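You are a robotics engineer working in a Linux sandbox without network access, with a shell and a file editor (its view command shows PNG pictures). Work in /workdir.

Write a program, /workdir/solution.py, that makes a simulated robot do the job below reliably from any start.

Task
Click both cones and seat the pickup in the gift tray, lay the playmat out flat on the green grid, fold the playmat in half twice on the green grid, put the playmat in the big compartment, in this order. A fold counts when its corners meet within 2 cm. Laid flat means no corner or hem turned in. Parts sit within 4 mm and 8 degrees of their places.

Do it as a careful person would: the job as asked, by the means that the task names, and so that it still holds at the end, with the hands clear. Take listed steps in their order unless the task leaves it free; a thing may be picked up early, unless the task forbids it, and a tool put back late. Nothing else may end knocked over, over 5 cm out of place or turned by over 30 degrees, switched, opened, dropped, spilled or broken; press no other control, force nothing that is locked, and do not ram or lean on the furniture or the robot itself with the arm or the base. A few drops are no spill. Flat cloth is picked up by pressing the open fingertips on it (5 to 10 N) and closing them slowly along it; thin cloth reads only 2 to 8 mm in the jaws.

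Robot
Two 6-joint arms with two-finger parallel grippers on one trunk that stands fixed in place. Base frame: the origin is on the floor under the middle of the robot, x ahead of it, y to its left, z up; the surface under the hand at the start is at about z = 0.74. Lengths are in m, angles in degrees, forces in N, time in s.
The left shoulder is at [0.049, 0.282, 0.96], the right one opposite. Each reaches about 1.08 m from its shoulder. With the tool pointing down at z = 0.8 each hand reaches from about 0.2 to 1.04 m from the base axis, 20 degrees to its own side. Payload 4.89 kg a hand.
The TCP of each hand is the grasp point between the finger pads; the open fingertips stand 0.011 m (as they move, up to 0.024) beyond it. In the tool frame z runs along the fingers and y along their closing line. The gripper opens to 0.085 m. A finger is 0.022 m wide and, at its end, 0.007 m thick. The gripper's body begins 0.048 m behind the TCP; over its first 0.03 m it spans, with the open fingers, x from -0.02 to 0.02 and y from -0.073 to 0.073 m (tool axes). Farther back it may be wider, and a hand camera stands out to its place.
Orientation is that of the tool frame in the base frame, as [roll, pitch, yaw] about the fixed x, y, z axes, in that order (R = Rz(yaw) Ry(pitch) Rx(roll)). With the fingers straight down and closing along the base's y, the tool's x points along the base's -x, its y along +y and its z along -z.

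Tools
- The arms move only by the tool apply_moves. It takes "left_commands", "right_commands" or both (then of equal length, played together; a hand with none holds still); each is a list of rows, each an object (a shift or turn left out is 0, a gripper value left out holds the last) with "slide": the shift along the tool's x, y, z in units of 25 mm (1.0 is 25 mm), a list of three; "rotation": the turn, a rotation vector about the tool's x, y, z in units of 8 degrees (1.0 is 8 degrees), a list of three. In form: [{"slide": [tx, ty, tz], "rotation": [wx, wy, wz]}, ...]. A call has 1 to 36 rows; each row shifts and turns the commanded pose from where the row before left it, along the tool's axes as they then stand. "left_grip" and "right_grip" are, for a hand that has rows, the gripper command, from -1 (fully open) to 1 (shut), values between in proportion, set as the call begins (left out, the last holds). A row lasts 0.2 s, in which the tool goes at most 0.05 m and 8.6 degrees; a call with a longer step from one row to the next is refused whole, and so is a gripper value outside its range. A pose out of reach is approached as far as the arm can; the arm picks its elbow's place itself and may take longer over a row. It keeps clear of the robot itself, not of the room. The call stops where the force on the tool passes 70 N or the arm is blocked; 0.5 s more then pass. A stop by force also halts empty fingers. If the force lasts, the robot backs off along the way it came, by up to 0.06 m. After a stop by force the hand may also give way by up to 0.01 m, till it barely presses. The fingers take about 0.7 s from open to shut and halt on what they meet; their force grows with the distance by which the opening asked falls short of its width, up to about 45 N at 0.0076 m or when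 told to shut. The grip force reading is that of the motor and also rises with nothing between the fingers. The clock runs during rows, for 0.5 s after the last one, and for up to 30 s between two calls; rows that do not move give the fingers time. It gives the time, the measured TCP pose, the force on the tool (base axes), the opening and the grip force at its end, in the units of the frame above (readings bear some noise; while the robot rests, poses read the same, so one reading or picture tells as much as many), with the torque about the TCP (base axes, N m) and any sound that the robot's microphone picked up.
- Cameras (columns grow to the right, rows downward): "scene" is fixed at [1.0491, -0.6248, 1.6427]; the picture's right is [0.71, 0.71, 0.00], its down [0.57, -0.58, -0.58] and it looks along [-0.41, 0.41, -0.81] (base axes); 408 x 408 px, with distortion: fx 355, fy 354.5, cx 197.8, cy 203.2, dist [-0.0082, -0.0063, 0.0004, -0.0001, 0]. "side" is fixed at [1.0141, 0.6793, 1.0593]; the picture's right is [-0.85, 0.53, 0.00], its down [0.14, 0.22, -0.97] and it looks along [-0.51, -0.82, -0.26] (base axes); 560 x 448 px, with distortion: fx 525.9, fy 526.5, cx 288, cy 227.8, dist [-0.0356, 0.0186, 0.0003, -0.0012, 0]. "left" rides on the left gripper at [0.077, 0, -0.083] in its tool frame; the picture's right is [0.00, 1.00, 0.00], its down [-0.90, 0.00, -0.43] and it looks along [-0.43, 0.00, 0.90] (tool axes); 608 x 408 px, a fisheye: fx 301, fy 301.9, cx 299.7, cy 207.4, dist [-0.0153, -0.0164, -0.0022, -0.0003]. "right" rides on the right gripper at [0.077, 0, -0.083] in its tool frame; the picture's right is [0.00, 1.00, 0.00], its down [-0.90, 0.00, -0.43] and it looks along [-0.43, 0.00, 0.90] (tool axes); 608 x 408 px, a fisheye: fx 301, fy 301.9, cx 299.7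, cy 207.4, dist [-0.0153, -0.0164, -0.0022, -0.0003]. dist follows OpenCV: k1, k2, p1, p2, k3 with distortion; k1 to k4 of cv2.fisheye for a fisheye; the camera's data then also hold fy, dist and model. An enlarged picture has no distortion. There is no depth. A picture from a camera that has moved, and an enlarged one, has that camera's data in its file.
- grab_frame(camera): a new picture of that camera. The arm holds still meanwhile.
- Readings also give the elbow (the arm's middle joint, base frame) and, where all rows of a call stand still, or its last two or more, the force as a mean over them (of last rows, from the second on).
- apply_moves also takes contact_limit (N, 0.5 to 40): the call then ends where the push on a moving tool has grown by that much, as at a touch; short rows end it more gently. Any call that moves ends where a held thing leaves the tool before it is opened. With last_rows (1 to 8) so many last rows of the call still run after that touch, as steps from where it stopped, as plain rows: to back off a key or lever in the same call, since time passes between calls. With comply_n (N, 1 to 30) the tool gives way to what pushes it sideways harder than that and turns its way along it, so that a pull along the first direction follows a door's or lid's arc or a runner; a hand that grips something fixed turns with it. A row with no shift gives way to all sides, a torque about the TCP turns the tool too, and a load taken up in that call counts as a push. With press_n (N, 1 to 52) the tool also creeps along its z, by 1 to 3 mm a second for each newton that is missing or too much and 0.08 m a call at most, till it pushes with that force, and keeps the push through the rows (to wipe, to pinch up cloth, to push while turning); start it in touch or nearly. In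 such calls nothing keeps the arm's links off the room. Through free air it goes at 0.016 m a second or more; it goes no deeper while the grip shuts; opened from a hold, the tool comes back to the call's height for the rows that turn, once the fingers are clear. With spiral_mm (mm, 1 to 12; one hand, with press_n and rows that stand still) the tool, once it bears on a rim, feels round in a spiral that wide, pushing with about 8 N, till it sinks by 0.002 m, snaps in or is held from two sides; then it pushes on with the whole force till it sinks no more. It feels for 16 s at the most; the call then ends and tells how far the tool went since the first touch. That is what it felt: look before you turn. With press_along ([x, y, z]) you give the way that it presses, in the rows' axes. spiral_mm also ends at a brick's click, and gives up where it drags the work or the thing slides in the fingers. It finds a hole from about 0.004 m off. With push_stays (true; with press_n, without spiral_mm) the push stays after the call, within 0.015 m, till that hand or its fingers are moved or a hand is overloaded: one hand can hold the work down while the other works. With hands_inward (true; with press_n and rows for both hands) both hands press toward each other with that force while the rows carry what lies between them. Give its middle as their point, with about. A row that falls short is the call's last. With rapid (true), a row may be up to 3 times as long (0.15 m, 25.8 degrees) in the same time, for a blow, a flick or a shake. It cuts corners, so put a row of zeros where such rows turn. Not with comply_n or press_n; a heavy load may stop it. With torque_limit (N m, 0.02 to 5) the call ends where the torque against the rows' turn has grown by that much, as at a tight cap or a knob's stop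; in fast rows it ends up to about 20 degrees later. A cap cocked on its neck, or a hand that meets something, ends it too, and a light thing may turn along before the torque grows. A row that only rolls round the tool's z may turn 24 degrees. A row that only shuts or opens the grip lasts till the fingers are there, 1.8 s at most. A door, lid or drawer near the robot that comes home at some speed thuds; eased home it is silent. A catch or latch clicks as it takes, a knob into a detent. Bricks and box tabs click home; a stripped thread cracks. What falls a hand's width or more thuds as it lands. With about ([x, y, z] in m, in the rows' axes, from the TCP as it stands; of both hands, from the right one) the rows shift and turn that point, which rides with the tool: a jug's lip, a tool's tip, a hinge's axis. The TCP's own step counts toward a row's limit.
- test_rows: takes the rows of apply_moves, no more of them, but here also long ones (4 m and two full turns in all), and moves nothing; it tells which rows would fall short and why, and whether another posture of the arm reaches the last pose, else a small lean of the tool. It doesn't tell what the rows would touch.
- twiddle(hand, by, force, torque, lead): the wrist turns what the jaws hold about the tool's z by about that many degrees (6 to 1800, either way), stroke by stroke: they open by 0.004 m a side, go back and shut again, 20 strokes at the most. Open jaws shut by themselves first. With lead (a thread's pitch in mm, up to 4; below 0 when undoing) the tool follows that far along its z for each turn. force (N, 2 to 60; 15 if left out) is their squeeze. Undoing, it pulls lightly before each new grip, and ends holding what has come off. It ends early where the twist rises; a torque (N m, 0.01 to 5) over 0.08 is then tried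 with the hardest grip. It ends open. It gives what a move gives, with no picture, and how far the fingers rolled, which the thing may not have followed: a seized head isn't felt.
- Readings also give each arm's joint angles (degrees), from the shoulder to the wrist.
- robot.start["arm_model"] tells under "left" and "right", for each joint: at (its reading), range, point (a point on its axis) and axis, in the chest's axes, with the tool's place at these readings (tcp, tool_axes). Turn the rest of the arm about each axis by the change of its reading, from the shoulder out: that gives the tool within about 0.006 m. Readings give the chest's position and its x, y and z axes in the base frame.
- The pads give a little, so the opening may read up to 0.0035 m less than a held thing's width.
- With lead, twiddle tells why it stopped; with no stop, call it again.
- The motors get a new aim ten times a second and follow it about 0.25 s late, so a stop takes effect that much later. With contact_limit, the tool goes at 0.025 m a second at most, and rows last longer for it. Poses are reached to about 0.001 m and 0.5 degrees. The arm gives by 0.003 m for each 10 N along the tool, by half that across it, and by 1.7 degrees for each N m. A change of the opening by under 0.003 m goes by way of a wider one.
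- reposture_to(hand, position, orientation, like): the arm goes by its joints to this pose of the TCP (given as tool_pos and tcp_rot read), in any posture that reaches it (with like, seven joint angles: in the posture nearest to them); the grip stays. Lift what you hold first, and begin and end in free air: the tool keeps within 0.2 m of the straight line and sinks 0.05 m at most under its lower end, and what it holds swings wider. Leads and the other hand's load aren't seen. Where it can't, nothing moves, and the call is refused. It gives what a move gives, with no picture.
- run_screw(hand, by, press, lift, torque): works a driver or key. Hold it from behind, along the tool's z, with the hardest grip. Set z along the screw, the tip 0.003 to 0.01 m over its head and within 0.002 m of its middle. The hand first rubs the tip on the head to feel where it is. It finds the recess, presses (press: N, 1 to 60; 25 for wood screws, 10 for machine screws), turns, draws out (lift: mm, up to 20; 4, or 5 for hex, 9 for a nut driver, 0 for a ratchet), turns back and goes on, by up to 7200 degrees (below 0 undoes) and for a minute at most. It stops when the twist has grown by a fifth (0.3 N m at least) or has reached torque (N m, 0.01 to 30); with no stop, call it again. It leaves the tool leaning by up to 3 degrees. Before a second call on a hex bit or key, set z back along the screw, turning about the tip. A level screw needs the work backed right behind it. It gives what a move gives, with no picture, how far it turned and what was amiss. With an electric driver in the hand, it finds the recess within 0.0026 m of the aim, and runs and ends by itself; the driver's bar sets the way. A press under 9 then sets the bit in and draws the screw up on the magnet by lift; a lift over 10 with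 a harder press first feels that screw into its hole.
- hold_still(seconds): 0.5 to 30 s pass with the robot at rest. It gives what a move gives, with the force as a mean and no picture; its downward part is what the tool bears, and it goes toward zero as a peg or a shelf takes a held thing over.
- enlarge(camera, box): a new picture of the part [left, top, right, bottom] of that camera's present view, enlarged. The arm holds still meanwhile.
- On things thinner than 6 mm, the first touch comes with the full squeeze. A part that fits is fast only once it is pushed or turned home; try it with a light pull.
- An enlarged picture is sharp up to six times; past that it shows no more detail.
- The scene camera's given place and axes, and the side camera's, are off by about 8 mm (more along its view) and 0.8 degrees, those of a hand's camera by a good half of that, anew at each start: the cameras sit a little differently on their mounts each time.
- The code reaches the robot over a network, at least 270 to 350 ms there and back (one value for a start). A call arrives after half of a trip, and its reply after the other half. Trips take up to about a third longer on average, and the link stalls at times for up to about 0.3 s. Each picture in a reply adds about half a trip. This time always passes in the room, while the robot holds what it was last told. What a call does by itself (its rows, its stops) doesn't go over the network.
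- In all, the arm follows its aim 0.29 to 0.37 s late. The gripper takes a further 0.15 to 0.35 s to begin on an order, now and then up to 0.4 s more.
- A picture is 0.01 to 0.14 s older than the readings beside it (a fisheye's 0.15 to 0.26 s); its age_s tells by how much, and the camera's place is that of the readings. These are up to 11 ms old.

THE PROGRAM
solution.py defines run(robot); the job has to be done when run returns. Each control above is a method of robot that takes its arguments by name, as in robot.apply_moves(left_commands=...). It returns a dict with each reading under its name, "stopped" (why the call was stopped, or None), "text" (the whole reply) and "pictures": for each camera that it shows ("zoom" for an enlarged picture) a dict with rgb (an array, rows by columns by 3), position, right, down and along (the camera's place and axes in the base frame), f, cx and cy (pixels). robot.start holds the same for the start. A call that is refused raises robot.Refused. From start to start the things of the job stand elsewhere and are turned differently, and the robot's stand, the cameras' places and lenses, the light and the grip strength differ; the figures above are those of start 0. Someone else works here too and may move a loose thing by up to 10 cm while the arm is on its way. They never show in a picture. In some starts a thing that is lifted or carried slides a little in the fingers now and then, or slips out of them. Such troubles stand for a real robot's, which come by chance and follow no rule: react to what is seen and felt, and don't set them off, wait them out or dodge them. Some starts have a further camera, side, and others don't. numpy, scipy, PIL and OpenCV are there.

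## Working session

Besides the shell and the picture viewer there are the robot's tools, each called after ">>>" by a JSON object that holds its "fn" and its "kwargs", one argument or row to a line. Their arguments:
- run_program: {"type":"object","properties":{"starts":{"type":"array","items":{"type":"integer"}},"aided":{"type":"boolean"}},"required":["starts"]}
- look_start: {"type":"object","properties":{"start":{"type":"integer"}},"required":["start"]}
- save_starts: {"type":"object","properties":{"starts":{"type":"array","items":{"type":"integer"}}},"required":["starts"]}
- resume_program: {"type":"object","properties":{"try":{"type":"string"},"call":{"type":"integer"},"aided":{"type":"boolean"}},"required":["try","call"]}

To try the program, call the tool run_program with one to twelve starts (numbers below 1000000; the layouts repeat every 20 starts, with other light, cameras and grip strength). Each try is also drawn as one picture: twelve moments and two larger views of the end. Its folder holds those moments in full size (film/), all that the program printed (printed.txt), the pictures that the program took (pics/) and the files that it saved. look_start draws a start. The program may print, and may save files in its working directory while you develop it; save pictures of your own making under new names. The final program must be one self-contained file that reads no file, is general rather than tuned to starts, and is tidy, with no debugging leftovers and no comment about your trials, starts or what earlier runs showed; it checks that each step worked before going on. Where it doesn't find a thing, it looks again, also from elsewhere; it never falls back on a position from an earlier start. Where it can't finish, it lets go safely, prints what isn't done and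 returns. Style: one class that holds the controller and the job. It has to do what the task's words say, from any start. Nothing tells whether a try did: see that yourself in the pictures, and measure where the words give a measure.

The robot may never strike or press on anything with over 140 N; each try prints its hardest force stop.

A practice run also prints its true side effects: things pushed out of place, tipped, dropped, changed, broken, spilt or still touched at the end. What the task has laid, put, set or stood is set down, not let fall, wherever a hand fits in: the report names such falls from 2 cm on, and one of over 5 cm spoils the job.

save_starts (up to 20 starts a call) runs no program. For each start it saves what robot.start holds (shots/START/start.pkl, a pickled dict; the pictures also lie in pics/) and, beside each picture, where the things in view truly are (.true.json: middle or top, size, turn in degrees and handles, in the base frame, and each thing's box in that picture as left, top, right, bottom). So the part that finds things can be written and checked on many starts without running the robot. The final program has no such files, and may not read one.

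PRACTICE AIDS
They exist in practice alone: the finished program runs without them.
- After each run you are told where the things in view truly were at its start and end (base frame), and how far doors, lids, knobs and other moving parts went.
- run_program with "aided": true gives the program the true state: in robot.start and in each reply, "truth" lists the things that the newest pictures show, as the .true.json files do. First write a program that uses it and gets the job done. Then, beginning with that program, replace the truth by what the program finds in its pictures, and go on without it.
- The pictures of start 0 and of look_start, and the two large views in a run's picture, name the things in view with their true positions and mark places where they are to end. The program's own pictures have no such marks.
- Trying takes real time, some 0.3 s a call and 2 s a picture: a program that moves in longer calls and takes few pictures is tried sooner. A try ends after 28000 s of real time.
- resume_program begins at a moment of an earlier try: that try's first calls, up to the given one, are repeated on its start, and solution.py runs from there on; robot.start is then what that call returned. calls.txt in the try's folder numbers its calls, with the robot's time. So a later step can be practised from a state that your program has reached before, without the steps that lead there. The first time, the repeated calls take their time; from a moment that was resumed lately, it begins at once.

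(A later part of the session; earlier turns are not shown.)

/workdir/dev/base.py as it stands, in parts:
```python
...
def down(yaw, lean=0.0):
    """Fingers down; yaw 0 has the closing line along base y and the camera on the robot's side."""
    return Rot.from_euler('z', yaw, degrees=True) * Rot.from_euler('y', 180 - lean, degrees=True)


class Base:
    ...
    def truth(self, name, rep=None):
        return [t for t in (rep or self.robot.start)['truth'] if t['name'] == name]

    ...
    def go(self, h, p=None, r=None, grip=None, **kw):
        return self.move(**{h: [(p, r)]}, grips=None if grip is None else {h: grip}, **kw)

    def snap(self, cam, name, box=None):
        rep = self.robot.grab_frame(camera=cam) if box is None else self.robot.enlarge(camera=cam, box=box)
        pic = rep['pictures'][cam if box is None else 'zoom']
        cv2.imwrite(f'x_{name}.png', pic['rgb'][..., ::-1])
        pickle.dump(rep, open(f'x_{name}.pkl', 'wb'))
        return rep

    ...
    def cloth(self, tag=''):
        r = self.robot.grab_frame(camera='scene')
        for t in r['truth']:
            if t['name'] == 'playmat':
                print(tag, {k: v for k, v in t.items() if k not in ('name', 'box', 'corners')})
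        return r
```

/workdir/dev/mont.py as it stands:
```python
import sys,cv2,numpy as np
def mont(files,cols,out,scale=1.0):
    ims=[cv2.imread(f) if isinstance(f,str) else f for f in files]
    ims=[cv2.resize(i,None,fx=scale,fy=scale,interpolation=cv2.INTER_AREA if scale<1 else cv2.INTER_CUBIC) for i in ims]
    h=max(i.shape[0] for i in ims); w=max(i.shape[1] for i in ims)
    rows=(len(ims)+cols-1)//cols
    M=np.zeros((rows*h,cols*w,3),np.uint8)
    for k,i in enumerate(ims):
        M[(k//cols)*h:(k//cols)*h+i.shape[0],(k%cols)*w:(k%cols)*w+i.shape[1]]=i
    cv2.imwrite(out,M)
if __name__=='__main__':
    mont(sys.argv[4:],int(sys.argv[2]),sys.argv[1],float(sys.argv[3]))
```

>>> {"fn": "run_program", "kwargs": {
  "starts": [0],
  "aided": true
}}

```text
start 0: the program ran to its end; ended at 25 s after 15 calls; force stops 0; side effects: play mat is still touched; picture: runs/005_start0/film.png
truly, at the start (base frame, m): gift tray middle [0.636, -0.456, 0.76], turned -161.0 degrees; mini pickup middle [0.458, 0.245, 0.753], turned -110.0 degrees; traffic cone middle [0.635, -0.048, 0.76], turned 138.0 degrees; traffic cone middle [0.498, 0.142, 0.76], turned -6.0 degrees; playmat middle [0.842, 0.239, 0.76], its own corners [[0.79, 0.345, 0.745], [0.774, 0.167, 0.746], [0.895, 0.133, 0.778], [0.919, 0.321, 0.745]], 29% lying open; green grid top [0.6, -0.09, 0.74], turned 90.0 degrees; big compartment top [0.648, -0.492, 0.744], turned -161.0 degrees; toy tray middle [0.559, 0.29, 0.746], turned -81.0 degrees; mat tray middle [0.841, 0.243, 0.757], turned -101.0 degrees; red plug middle [0.545, 0.483, 0.746], turned 0.0 degrees; green plug middle [0.595, 0.508, 0.746], turned 0.0 degrees; yellow plug middle [0.445, 0.478, 0.746], turned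 0.0 degrees; supply switch middle [0.74, 0.57, 0.815], turned to -12.0 degrees (shut -12.0, open 12.0); black plug middle [0.495, 0.525, 0.746], turned 0.0 degrees
truly, at the end (base frame, m): gift tray middle [0.636, -0.456, 0.76], turned -161.0 degrees; mini pickup middle [0.458, 0.245, 0.753], turned -110.0 degrees; traffic cone middle [0.635, -0.048, 0.76], turned 138.0 degrees; traffic cone middle [0.498, 0.142, 0.76], turned -6.0 degrees; playmat middle [0.805, 0.022, 1.03], its own corners [[0.755, 0.061, 1.064], [0.734, 0.032, 0.992], [0.823, -0.02, 0.86], [0.763, 0.058, 0.927]], 11% lying open; green grid top [0.6, -0.09, 0.74], turned 90.0 degrees; big compartment top [0.648, -0.492, 0.744], turned -161.0 degrees; mat tray middle [0.841, 0.243, 0.757], turned -101.0 degrees
truly, parts that move: supply switch turns from -12 (shut) to 12 (open) degrees: -12 at the start, -12 to -12 on the way, -12 at the end
down 4.4 left [0.7881, 0.2585, 0.7903] [-179.9, 0.2, 168.9] F [0.2, 0.4, 0.5] w 0.0604 gf 0.0 None
down 6.3 left [0.7874, 0.2555, 0.7704] [-179.9, 0.2, 168.9] F [-0.5, -0.2, 0.6] w 0.0604 gf 0.2 None
shut 13.1 left [0.7883, 0.256, 0.7748] [179.9, 0.3, 168.9] F [-0.1, 1.5, 8.2] w 0.0064 gf 21.1 None
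43.394686698913574
up 16.0 left [0.786, 0.256, 0.8993] [-179.8, 0.1, 168.9] F [0.1, 0.1, -0.9] w 0.0047 gf 10.9 None
 {'centre': [0.836, 0.241, 0.816], 'top_z': 0.911, 'own_corners': [[0.77, 0.295, 0.831], [0.761, 0.293, 0.761], [0.895, 0.133, 0.78], [0.904, 0.323, 0.745]], 'lies_open': 0.22}
up 19.3 left [0.7365, 0.2543, 1.1478] [-179.9, 0.1, 168.9] F [0.0, 1.0, -0.3] w 0.0047 gf 10.5 None
 {'centre': [0.765, 0.245, 1.044], 'top_z': 1.159, 'own_corners': [[0.722, 0.293, 1.079], [0.697, 0.26, 1.006], [0.782, 0.203, 0.874], [0.727, 0.287, 0.942]], 'lies_open': 0.11}
68.60231328010559
up 22.6 left [0.7751, 0.0265, 1.1342] [-179.9, 0.4, 176.1] F [0.6, 0.2, -1.0] w 0.0047 gf 11.3 None
 {'centre': [0.805, 0.021, 1.03], 'top_z': 1.145, 'own_corners': [[0.755, 0.061, 1.064], [0.734, 0.021, 0.992], [0.831, -0.021, 0.861], [0.762, 0.058, 0.927]], 'lies_open': 0.11}
89.09047055244446
```

```bash
cd /workdir; cd runs/005_start0; python3 ../../dev/mont.py ../../view/a.png 3 0.8 x_pre.png x_pinch.png x_hang.png x_hangs.png x_hangr.png
```

```text
(no output)
```

View /workdir/view/a.png

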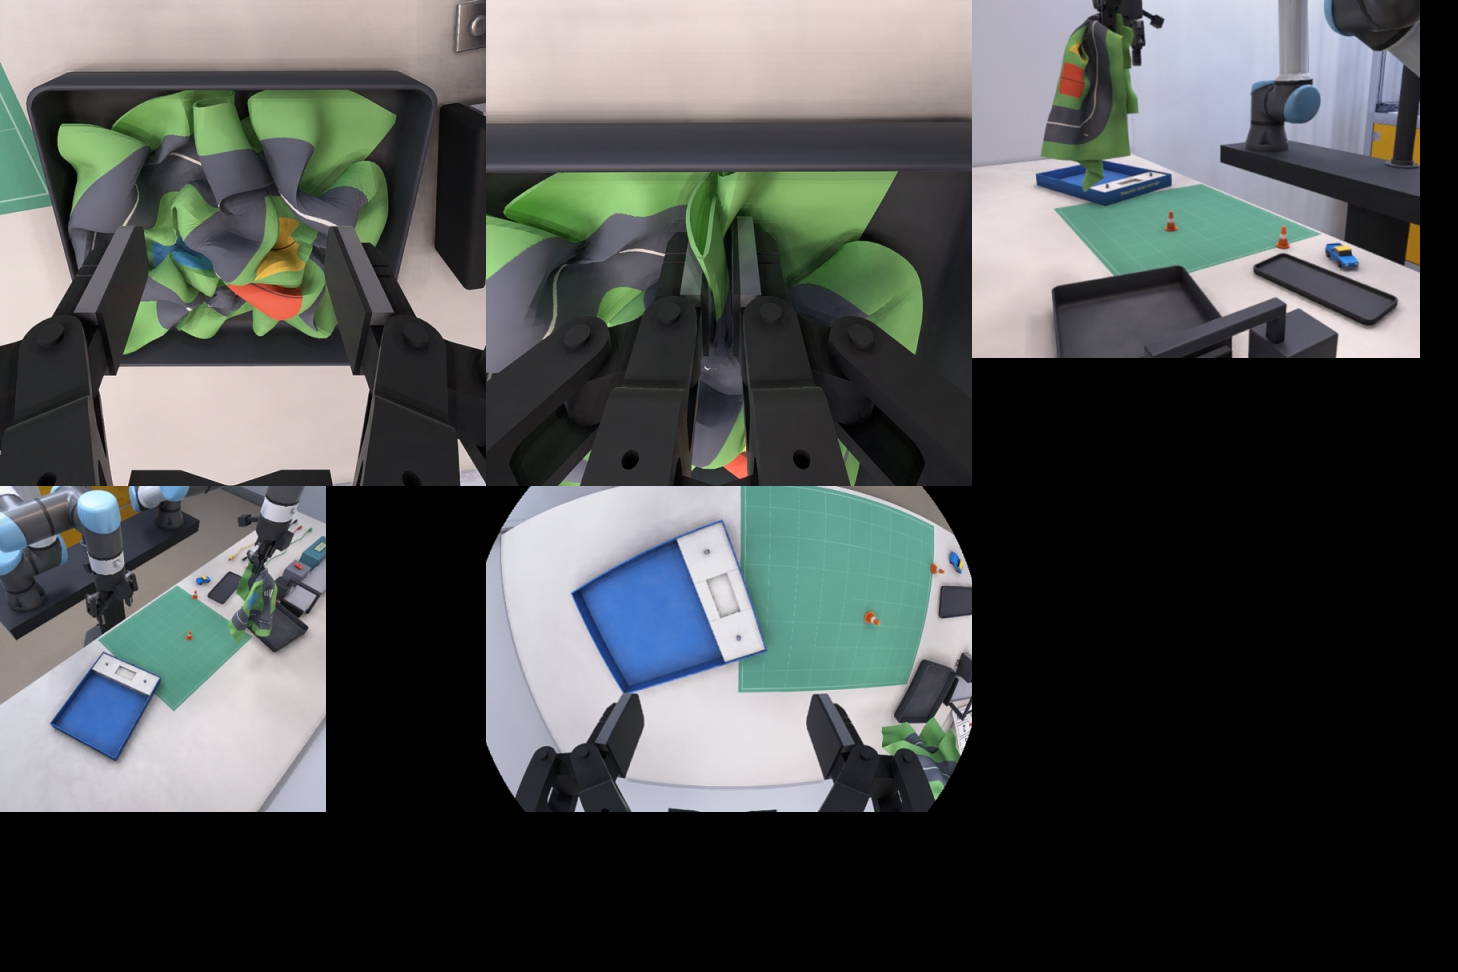

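```bash
cd /workdir
cat > dev/e3.py <<'E'
def run(robot):
    b = Base(robot)
    g=np.array(b.truth('green grid')[0]['top'])
    tray = b.truth('gift tray')[0]
    a=math.radians(tray['yaw']); ins=np.array(tray['centre'])+np.array([math.sin(a),-math.cos(a),0])*0.115
    home={h:b.cmd[h] for h in ('left','right')}
    b.go('right',[0.55,-0.45,1.05])
    for h in ('left','right'):
        for k,(dx,dy,z,yaw) in enumerate([(0,0.0,0.95,-60),(-0.03,0.04,0.93,60),(0.03,0.0,0.88,0),(0,0,0.93,120)]):
            b.go(h,[g[0]+dx,g[1]+dy,z],down(yaw),hold=2)
            b.snap(h,f'{h}{k}')
            b.snap(h,f'{h}z{k}',[130,20,470,260])
        b.go(h,*home[h])
    for k,(yaw,z) in enumerate([(0,0.88),(90,0.88),(-90,0.88),(170,0.88),(20,0.83)]):
        b.go('right',[ins[0],ins[1],z],down(yaw),hold=2)
        b.snap('right',f'ins{k}',[130,80,470,340])
E
cat dev/base.py dev/e3.py > solution.py
```

```text
(no output)
```

>>> {"fn": "run_program", "kwargs": {
  "starts": [0],
  "aided": true
}}

```text
start 0: the program ran to its end; ended at 68 s after 37 calls; force stops 0; side effects: none; picture: runs/006_start0/film.png
truly, at the start (base frame, m): gift tray middle [0.636, -0.456, 0.76], turned -161.0 degrees; mini pickup middle [0.458, 0.245, 0.753], turned -110.0 degrees; traffic cone middle [0.635, -0.048, 0.76], turned 138.0 degrees; traffic cone middle [0.498, 0.142, 0.76], turned -6.0 degrees; playmat middle [0.842, 0.239, 0.76], its own corners [[0.79, 0.345, 0.745], [0.774, 0.167, 0.746], [0.895, 0.133, 0.778], [0.919, 0.321, 0.745]], 29% lying open; green grid top [0.6, -0.09, 0.74], turned 90.0 degrees; big compartment top [0.648, -0.492, 0.744], turned -161.0 degrees; toy tray middle [0.559, 0.29, 0.746], turned -81.0 degrees; mat tray middle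 [0.841, 0.243, 0.757], turned -101.0 degrees; red plug middle [0.545, 0.483, 0.746], turned 0.0 degrees; green plug middle [0.595, 0.508, 0.746], turned 0.0 degrees; yellow plug middle [0.445, 0.478, 0.746], turned 0.0 degrees; supply switch middle [0.74, 0.57, 0.815], turned to -12.0 degrees (shut -12.0, open 12.0); black plug middle [0.495, 0.525, 0.746], turned 0.0 degrees
truly, at the end (base frame, m): gift tray middle [0.636, -0.456, 0.76], turned -161.0 degrees; mini pickup middle [0.458, 0.245, 0.753], turned -110.0 degrees; traffic cone middle [0.635, -0.048, 0.76], turned 138.0 degrees; traffic cone middle [0.498, 0.142, 0.76], turned -6.0 degrees; playmat middle [0.842, 0.239, 0.76], its own corners [[0.79, 0.345, 0.745], [0.774, 0.167, 0.746], [0.895, 0.133, 0.778], [0.919, 0.321, 0.745]], 29% lying open; green grid top [0.6, -0.09, 0.74], turned 90.0 degrees; big compartment top [0.648, -0.492, 0.744], turned -161.0 degrees; toy tray middle [0.559, 0.29, 0.746], turned -81.0 degrees; mat tray middle [0.841, 0.243, 0.757], turned -101.0 degrees; red plug middle [0.545, 0.483, 0.746], turned 0.0 degrees; green plug middle [0.595, 0.508, 0.746], turned 0.0 degrees; yellow plug middle [0.445, 0.478, 0.746], turned 0.0 degrees; supply switch middle [0.74, 0.57, 0.815], turned to -12.0 degrees (shut -12.0, open 12.0); black plug middle [0.495, 0.525, 0.746], turned 0.0 degrees
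truly, parts that move: supply switch turns from -12 (shut) to 12 (open) degrees: -12 at the start, -12 to -12 on the way, -12 at the end
```

```bash
cd /workdir; cat > dev/geo.py <<'E'
import cv2, numpy as np, pickle, math
from scipy.spatial.transform import Rotation as Rot
def axes(pic):
    return np.stack([pic['right'],pic['down'],pic['along']],1).astype(float)
def project(pic,P):
    q=(np.asarray(P,float)-pic['position'])@axes(pic)
    x,y,z=q[...,0],q[...,1],q[...,2]
    r=np.hypot(x,y)+1e-12
    if pic.get('model')=='fisheye':
        t=np.arctan2(r,z); k=pic['dist']; t2=t*t
        s=t*(1+t2*(k[0]+t2*(k[1]+t2*(k[2]+t2*k[3]))))/r
        s=np.where(t<1.2,s,1e3)
    else:
        s=1/np.maximum(z,1e-6)
    return np.stack([pic['f']*x*s+pic['cx'],pic.get('fy',pic['f'])*y*s+pic['cy']],-1)
def rays(pic,uv):
    uv=np.asarray(uv,float)
    x=(uv[...,0]-pic['cx'])/pic['f']; y=(uv[...,1]-pic['cy'])/pic.get('fy',pic['f'])
    if pic.get('model')=='fisheye':
        td=np.hypot(x,y)+1e-12; t=td.copy(); k=pic['dist']
        for _ in range(8):
            t2=t*t; t=td/(1+t2*(k[0]+t2*(k[1]+t2*(k[2]+t2*k[3]))))
        d=np.stack([x/td*np.sin(t),y/td*np.sin(t),np.cos(t)],-1)
    else:
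        d=np.stack([x,y,np.ones_like(x)],-1)
    return d@axes(pic).T
def onplane(pic,uv,z):
    d=rays(pic,uv); t=(z-pic['position'][2])/d[...,2]
    return pic['position']+d*t[...,None]
def top(pic,c,half,res,z=0.74,yaw=0):
    n=[int(round(2*h/res)) for h in half]
    u=(np.arange(n[0])-n[0]/2)*res; v=(np.arange(n[1])-n[1]/2)*res
    U,V=np.meshgrid(u,v,indexing='ij'); a=math.radians(yaw)
    P=np.stack([c[0]+U*math.cos(a)-V*math.sin(a),c[1]+U*math.sin(a)+V*math.cos(a),np.full_like(U,z)],-1)
    m=project(pic,P).astype(np.float32)
    return cv2.remap(pic['rgb'],m[...,0],m[...,1],cv2.INTER_LINEAR)
def load(f):
    r=pickle.load(open(f,'rb')); return next(iter(r['pictures'].values())),r
E
cat > dev/t1.py <<'E'
import sys; sys.path.insert(0,'dev')
from geo import *; from mont import mont
ims=[]
for n in ['left0','leftz0','leftz1','right0','rightz0','rightz2']:
    p,r=load(f'runs/006_start0/x_{n}.pkl'); ims.append(top(p,(0.6,-0.09),(0.25,0.27),0.001)[...,::-1])
    h='left' if 'left' in n else 'right'
    R=Rot.from_euler('xyz',r[h+'_tcp_rot'],degrees=True)
    print(n,R.inv().apply(p['position']-r[h+'_tool_pos']),(R.inv().as_matrix()@axes(p)).round(4).tolist(),p['f'],p['cx'],p['cy'])
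mont(ims,3,'view/a.png')
E
python3 dev/t1.py
```

```text
Traceback (most recent call last):
  File "/workdir/dev/t1.py", line 7, in <module>
    R=Rot.from_euler('xyz',r[h+'_tcp_rot'],degrees=True)
                           ~^^^^^^^^^^^^^^
KeyError: 'left_tcp_rot'
```

View /workdir/view/a.png

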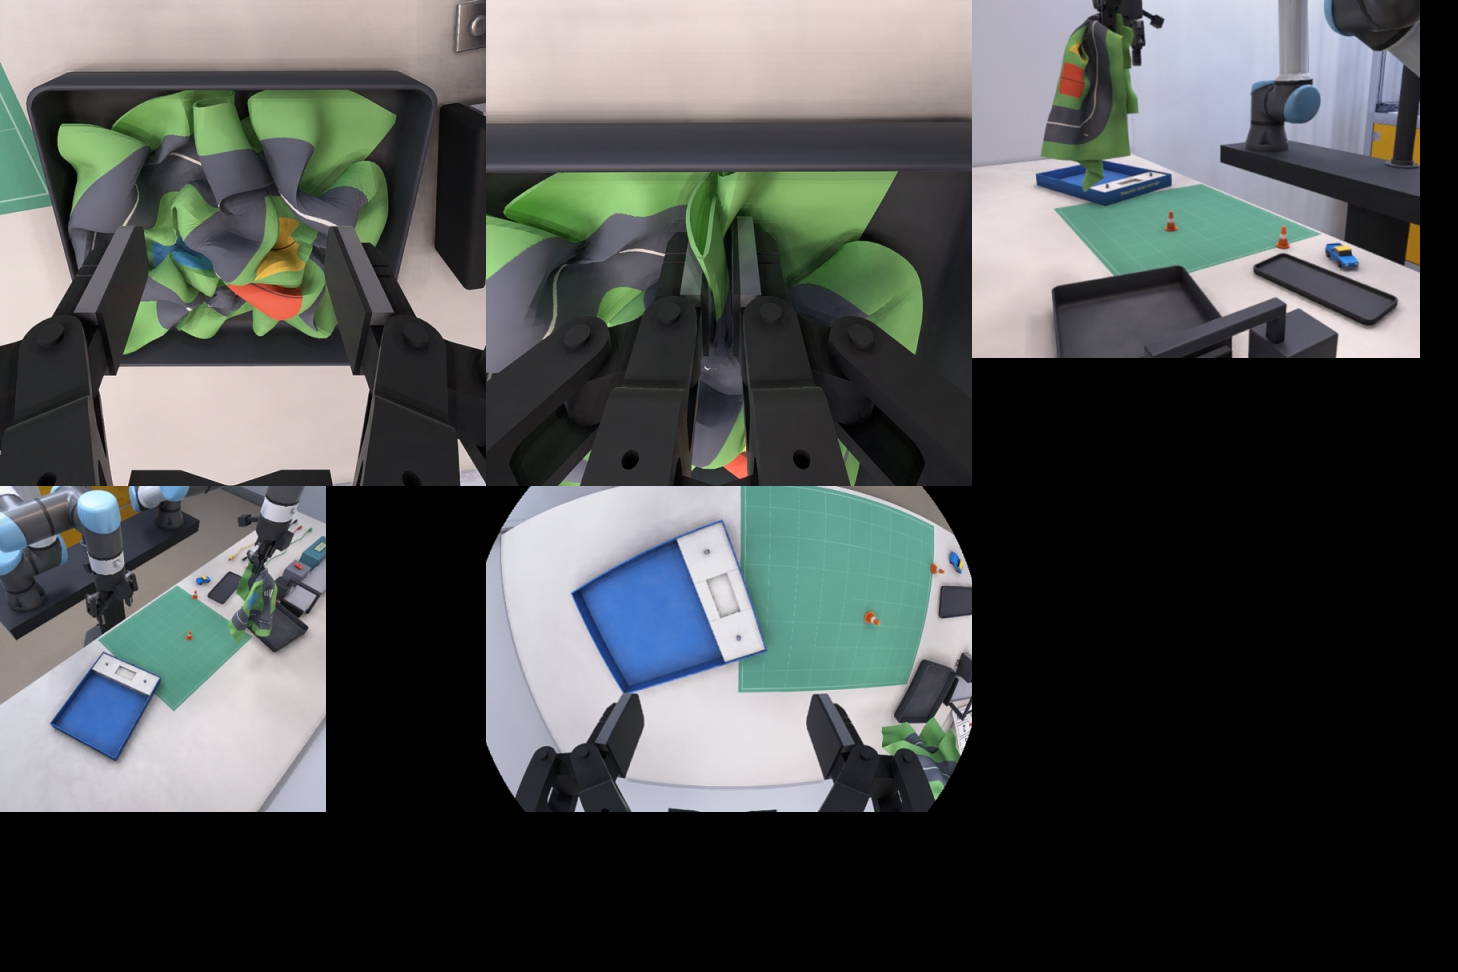

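```bash
cd /workdir; cat > dev/t1.py <<'E'
import sys; sys.path.insert(0,'dev')
from geo import *; from mont import mont
ims=[]
for n in ['left0','leftz0','leftz1','right0','rightz0','rightz2']:
    p,r=load(f'runs/006_start0/x_{n}.pkl'); ims.append(top(p,(0.6,-0.09),(0.25,0.27),0.001)[...,::-1])
    print(n,list(r),p['f'],p['cx'],p['cy'],p['rgb'].shape)
mont(ims,3,'view/a.png')
E
python3 dev/t1.py
```

```text
left0 ['stopped', 'text', 'taken', 'truth', 'pictures'] 301.0 299.7 207.4 (408, 608, 3)
leftz0 ['stopped', 'text', '1.30 times; it has an f, cx and cy of its own', 'truth', 'pictures'] 390.9 303.1 431.9 (608, 608, 3)
leftz1 ['stopped', 'text', '1.30 times; it has an f, cx and cy of its own', 'truth', 'pictures'] 390.9 303.1 431.9 (608, 608, 3)
right0 ['stopped', 'text', 'taken', 'truth', 'pictures'] 301.0 299.7 207.4 (408, 608, 3)
rightz0 ['stopped', 'text', '1.30 times; it has an f, cx and cy of its own', 'truth', 'pictures'] 390.9 303.1 431.9 (608, 608, 3)
rightz2 ['stopped', 'text', '1.30 times; it has an f, cx and cy of its own', 'truth', 'pictures'] 390.9 303.1 431.9 (608, 608, 3)
```

View /workdir/view/a.png

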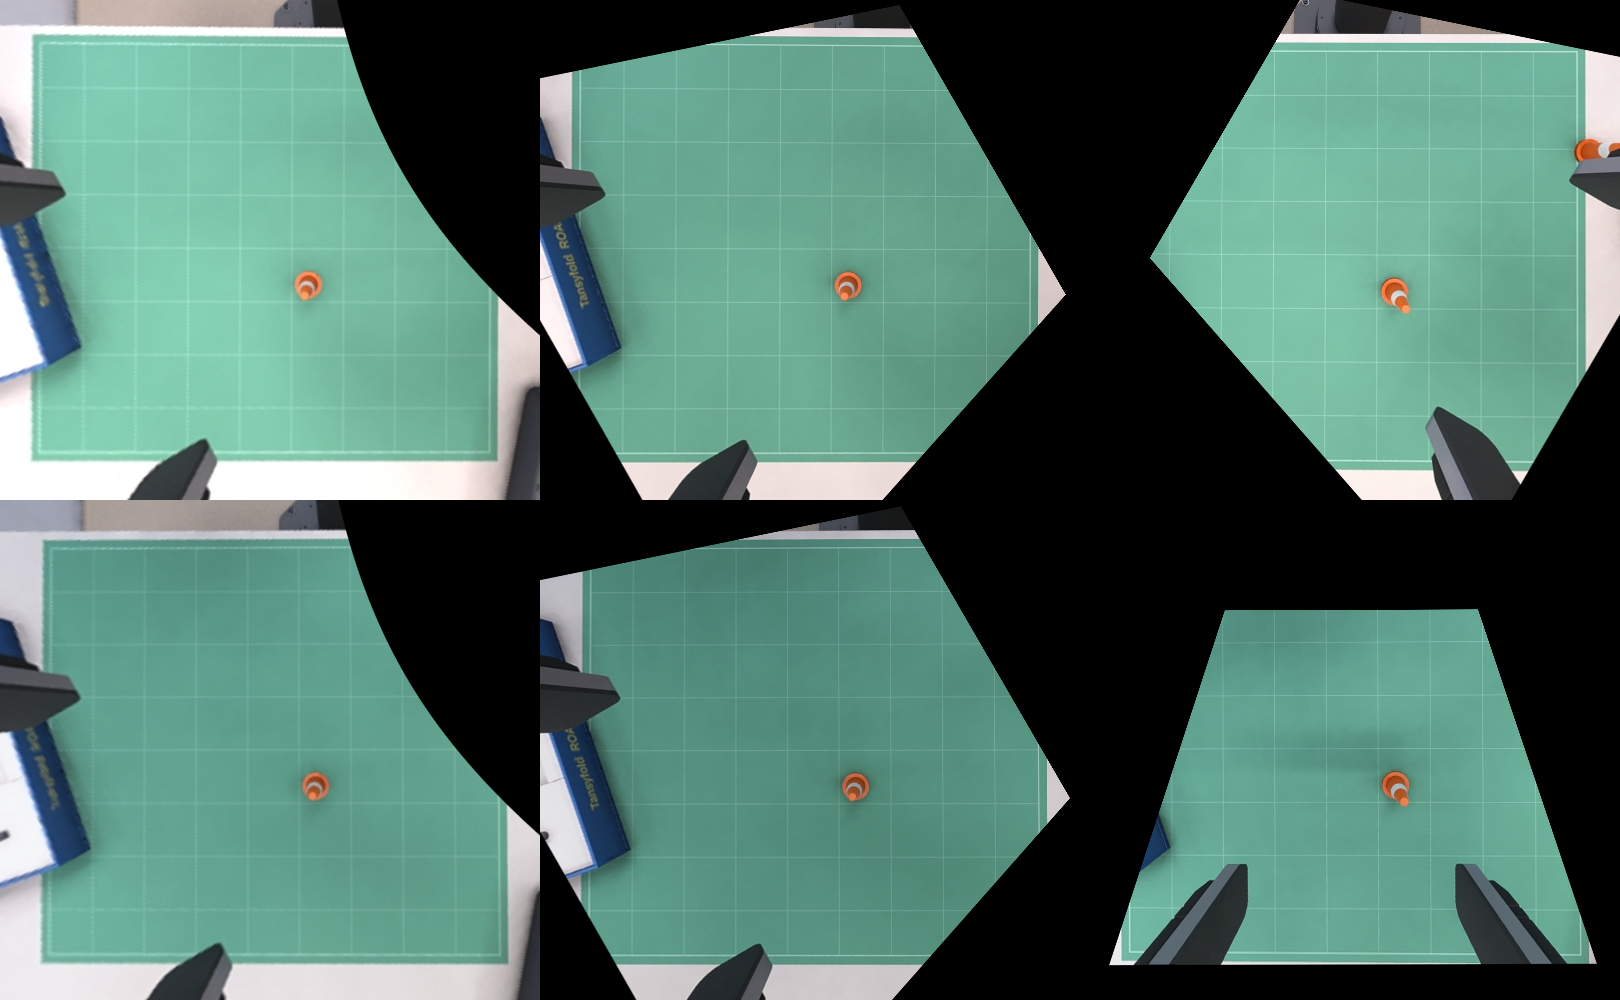

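>>> {"fn": "save_starts", "kwargs": {
  "starts": [100,101,102,103,104,105,106,107,108,109,110,111,112,113,114,115,116,117,118,119]
}}

```text
shots/100: start.pkl, pics/000_scene.true.json, pics/000_right.true.json, pics/000_left.true.json, pics/000_side.true.json
shots/101: start.pkl, pics/000_scene.true.json, pics/000_right.true.json, pics/000_left.true.json, pics/000_side.true.json
shots/102: start.pkl, pics/000_scene.true.json, pics/000_right.true.json, pics/000_left.true.json, pics/000_side.true.json
shots/103: start.pkl, pics/000_scene.true.json, pics/000_right.true.json, pics/000_left.true.json, pics/000_side.true.json
shots/104: start.pkl, pics/000_scene.true.json, pics/000_right.true.json, pics/000_left.true.json, pics/000_side.true.json
shots/105: start.pkl, pics/000_scene.true.json, pics/000_right.true.json, pics/000_left.true.json, pics/000_side.true.json
shots/106: start.pkl, pics/000_scene.true.json, pics/000_right.true.json, pics/000_left.true.json, pics/000_side.true.json
shots/107: start.pkl, pics/000_scene.true.json, pics/000_right.true.json, pics/000_left.true.json, pics/000_side.true.json
shots/108: start.pkl, pics/000_scene.true.json, pics/000_right.true.json, pics/000_left.true.json, pics/000_side.true.json
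shots/109: start.pkl, pics/000_scene.true.json, pics/000_right.true.json, pics/000_left.true.json, pics/000_side.true.json
shots/110: start.pkl, pics/000_scene.true.json, pics/000_right.true.json, pics/000_left.true.json, pics/000_side.true.json
shots/111: start.pkl, pics/000_scene.true.json, pics/000_right.true.json, pics/000_left.true.json, pics/000_side.true.json
shots/112: start.pkl, pics/000_scene.true.json, pics/000_right.true.json, pics/000_left.true.json, pics/000_side.true.json
shots/113: start.pkl, pics/000_scene.true.json, pics/000_right.true.json, pics/000_left.true.json, pics/000_side.true.json
shots/114: start.pkl, pics/000_scene.true.json, pics/000_right.true.json, pics/000_left.true.json, pics/000_side.true.json
shots/115: start.pkl, pics/000_scene.true.json, pics/000_right.true.json, pics/000_left.true.json, pics/000_side.true.json
shots/116: start.pkl, pics/000_scene.true.json, pics/000_right.true.json, pics/000_left.true.json, pics/000_side.true.json
shots/117: start.pkl, pics/000_scene.true.json, pics/000_right.true.json, pics/000_left.true.json, pics/000_side.true.json
shots/118: start.pkl, pics/000_scene.true.json, pics/000_right.true.json, pics/000_left.true.json, pics/000_side.true.json
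shots/119: start.pkl, pics/000_scene.true.json, pics/000_right.true.json, pics/000_left.true.json, pics/000_side.true.json
```

```bash
cd /workdir; python3 dev/mont.py view/a.png 5 0.55 $(for i in 1 3 4 5 7 9 11 12 14 17 100 102 104 106 108 110 112 113 115 119; do echo shots/$i/pics/000_left.png; done); ls shots/1??/pics/000_side.png | wc -l; python3 - <<'E'
import pickle,glob
for s in [0,1,2,3,100,101,102,103]:
    d=pickle.load(open(f'shots/{s}/start.pkl','rb'))
    print(s,d['left_tool_pos'],[(p['f'],p['cx'],p['cy'],p['rgb'].shape) for c,p in d['pictures'].items() if c in('left','right')])
E
```

```text
20
0 [0.6047, 0.244, 1.0382] [(301.0, 299.7, 207.4, (408, 608, 3)), (301.0, 299.7, 207.4, (408, 608, 3))]
1 [0.6526, 0.3053, 0.9965] [(301.0, 299.7, 207.4, (408, 608, 3)), (301.0, 299.7, 207.4, (408, 608, 3))]
2 [0.7004, 0.2476, 1.0221] [(301.0, 299.7, 207.4, (408, 608, 3)), (301.0, 299.7, 207.4, (408, 608, 3))]
3 [0.6471, 0.3035, 1.0278] [(301.0, 299.7, 207.4, (408, 608, 3)), (301.0, 299.7, 207.4, (408, 608, 3))]
100 [0.5333, 0.1728, 1.0919] [(301.0, 299.7, 207.4, (408, 608, 3)), (301.0, 299.7, 207.4, (408, 608, 3))]
101 [0.6024, 0.2003, 1.0131] [(301.0, 299.7, 207.4, (408, 608, 3)), (301.0, 299.7, 207.4, (408, 608, 3))]
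102 [0.6109, 0.2131, 1.0418] [(301.0, 299.7, 207.4, (408, 608, 3)), (301.0, 299.7, 207.4, (408, 608, 3))]
103 [0.6542, 0.292, 1.0719] [(301.0, 299.7, 207.4, (408, 608, 3)), (301.0, 299.7, 207.4, (408, 608, 3))]
```

View /workdir/view/a.png

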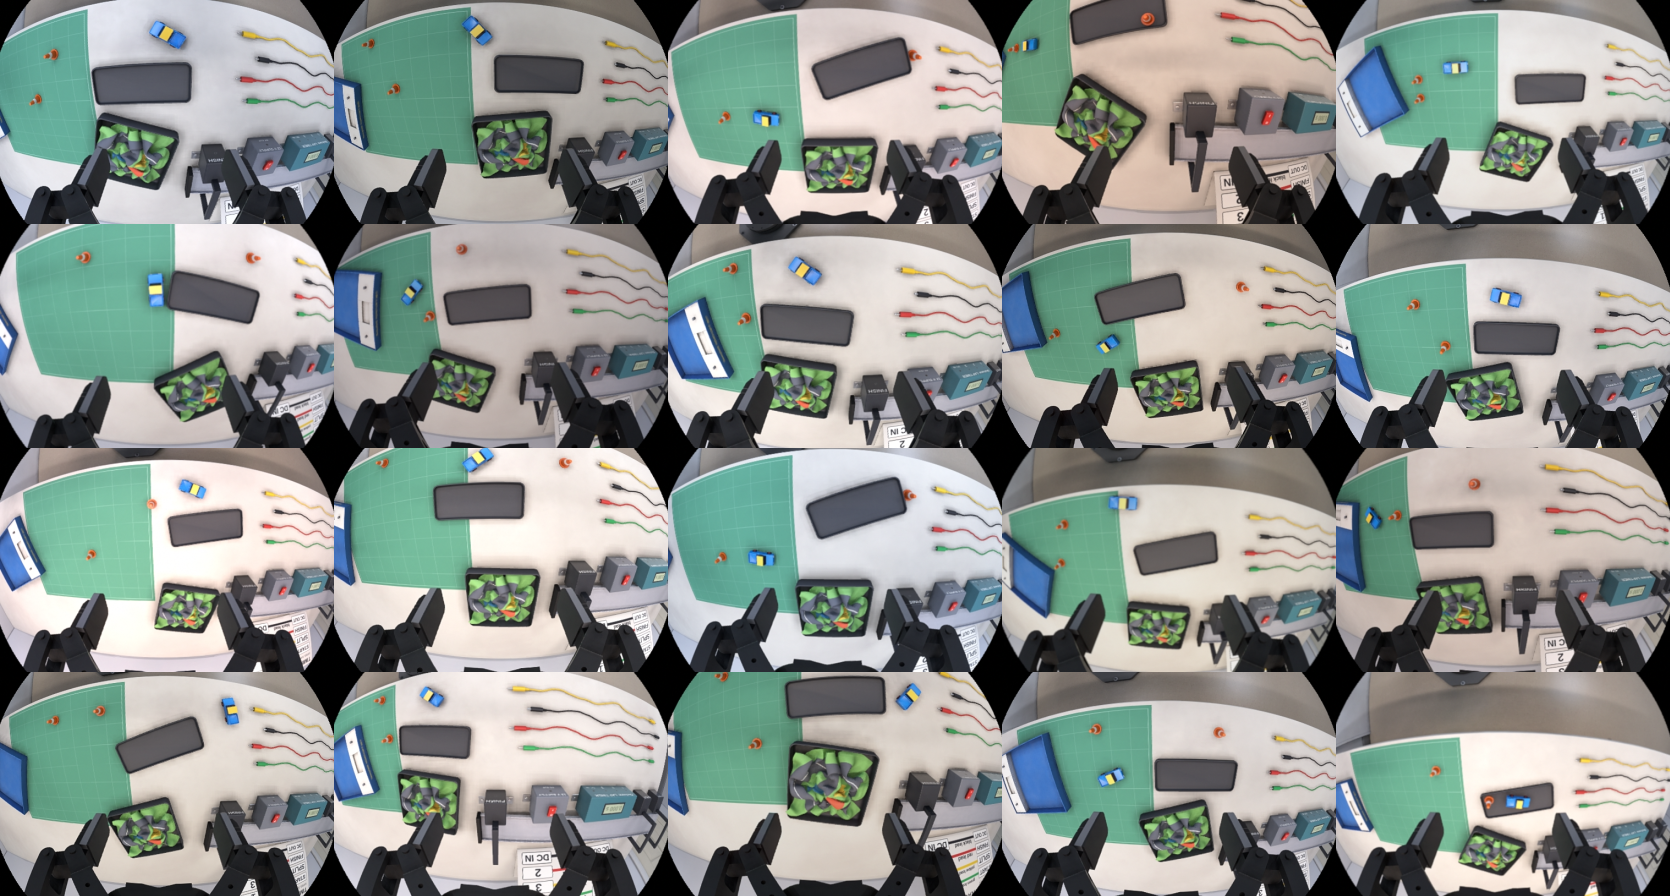

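```bash
cd /workdir; cat > dev/t2.py <<'E'
import sys; sys.path.insert(0,'dev')
from geo import *; from mont import mont
from scipy.optimize import least_squares
from scipy import ndimage as ndi
def corrected(p,m):
    A=axes(p); u,_,vt=np.linalg.svd(A); A=u@vt
    B=A@Rot.from_rotvec(m[3:6]).as_matrix()
    return dict(p,position=p['position']+A@m[:3],right=B[:,0],down=B[:,1],along=B[:,2])
def hsv(rgb):
    h=cv2.cvtColor(rgb.astype(np.float32)/255,cv2.COLOR_RGB2HSV); return h[...,0],h[...,1],h[...,2]
def marks(p,c):
    res=0.0005
    T=top(p,c,(0.21,0.23),res)
    H,S,V=hsv(cv2.GaussianBlur(T,(0,0),2))
    ok=cv2.erode(((H>135)&(H<185)&(S>0.15)).astype(np.uint8),np.ones((13,13),np.uint8))
    G=np.log(T.astype(np.float32).sum(-1)+10)
    out=[]
    for ax,cells in ((0,8),(1,9)):
        g=G if ax==0 else G.T; o=ok if ax==0 else ok.T
        R=-ndi.gaussian_filter(g,(1.6,5),order=(2,0))
        for k in range(1,cells):
            i0=int(round(g.shape[0]*k/cells))
            for j in range(30,g.shape[1]-30,20):
                w=slice(i0-36,i0+37)
                if not o[w,j].all(): continue
                pr=R[w,j]; i=int(np.argmax(pr))
                if not 0<i<len(pr)-1 or pr[i]<5*np.median(np.abs(pr)): continue
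                i=i0-36+i+0.5*(pr[i-1]-pr[i+1])/(pr[i-1]-2*pr[i]+pr[i+1])
                q=np.array([i-g.shape[0]/2,j-g.shape[1]/2])*res
                if ax: q=q[::-1]
                out.append([*project(p,np.r_[c+q,0.74]),ax,k/cells-0.5])
    return np.array(out)
def calib(pics,c,free=False):
    M=[marks(p,np.array(c)) for p in pics]
    def res(x):
        out=[]
        for p,m in zip(pics,M):
            P=onplane(corrected(p,x),m[:,:2],0.74+(x[11] if free else 0))[:,:2]-x[6:8]
            a=x[8]; Q=P@np.array([[math.cos(a),-math.sin(a)],[math.sin(a),math.cos(a)]])
            out.append(np.where(m[:,2]==0,Q[:,0]-m[:,3]*x[9],Q[:,1]-m[:,3]*x[10])*1000)
        return np.concatenate(out)
    x0=np.r_[np.zeros(6),c,0,0.42,0.46,[0] if free else []]
    s=least_squares(res,x0,loss='soft_l1',f_scale=0.3,x_scale=0.01)
    print([len(m) for m in M],'mount mm',(s.x[:3]*1000).round(2),'deg',np.degrees(s.x[3:6]).round(3),s.x[6:].round(5),'med',np.median(np.abs(s.fun)).round(3))
    return s.x[:6]
if __name__=='__main__':
  for h in ('left','right'):
    L=lambda z,ks:[load(f'runs/006_start0/x_{h}{z}{k}.pkl')[0] for k in ks]
    calib(L('',[0,1,2,3]),(0.6,-0.09)); calib(L('z',[0,1]),(0.6,-0.09));calib(L('z',[2,3]),(0.6,-0.09)); m=calib(L('z',[0,1,2,3]),(0.6,-0.09))
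  ims=[]
  for k in range(5):
    p=corrected(load(f'runs/006_start0/x_ins{k}.pkl')[0],m)
    ims.append(top(p,(0.636+0.115*math.sin(math.radians(-161)),-0.456-0.115*math.cos(math.radians(-161))),(0.055,0.135),0.0003,z=0.765,yaw=-161-90)[...,::-1].copy())
  mont(ims[:4],2,'view/a.png')
E
python3 dev/t2.py
```

```text
[429, 423, 402, 430] mount mm [ 1.99 -2.17  2.41] deg [ 0.231  0.308 -0.108] [ 5.9985e-01 -9.0030e-02 -1.2000e-04  4.2052e-01  4.6100e-01] med 0.121
[530, 444] mount mm [ 2.3  -2.3   4.06] deg [0.34  0.048 0.377] [ 0.59949 -0.09017 -0.00954  0.41836  0.45831] med 0.084
[363, 494] mount mm [-2.31 -2.88  4.11] deg [ 0.318  1.773 -3.234] [ 0.59957 -0.09107  0.06041  0.41789  0.4578 ] med 0.075
[530, 444, 363, 494] mount mm [ 1.58 -2.23  2.38] deg [ 0.289  0.3   -0.036] [ 0.59987 -0.09007 -0.00127  0.42096  0.46113] med 0.112
[440, 417, 378, 432] mount mm [1.95 0.35 4.69] deg [-0.037 -0.566  0.064] [ 0.5996  -0.08878 -0.00229  0.41865  0.45869] med 0.107
[521, 439] mount mm [-9.19 -1.99  2.09] deg [  0.016   4.469 -10.564] [ 0.60121 -0.08328  0.20307  0.42095  0.46115] med 0.081
[348, 489] mount mm [7.74 1.4  6.1 ] deg [ 0.032 -3.178  5.564] [ 0.60078 -0.08735 -0.1083   0.41732  0.45714] med 0.082
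[521, 439, 348, 489] mount mm [1.58 0.32 4.3 ] deg [ 0.01  -0.581  0.138] [ 0.59962 -0.08882 -0.00352  0.41948  0.45949] med 0.107
```

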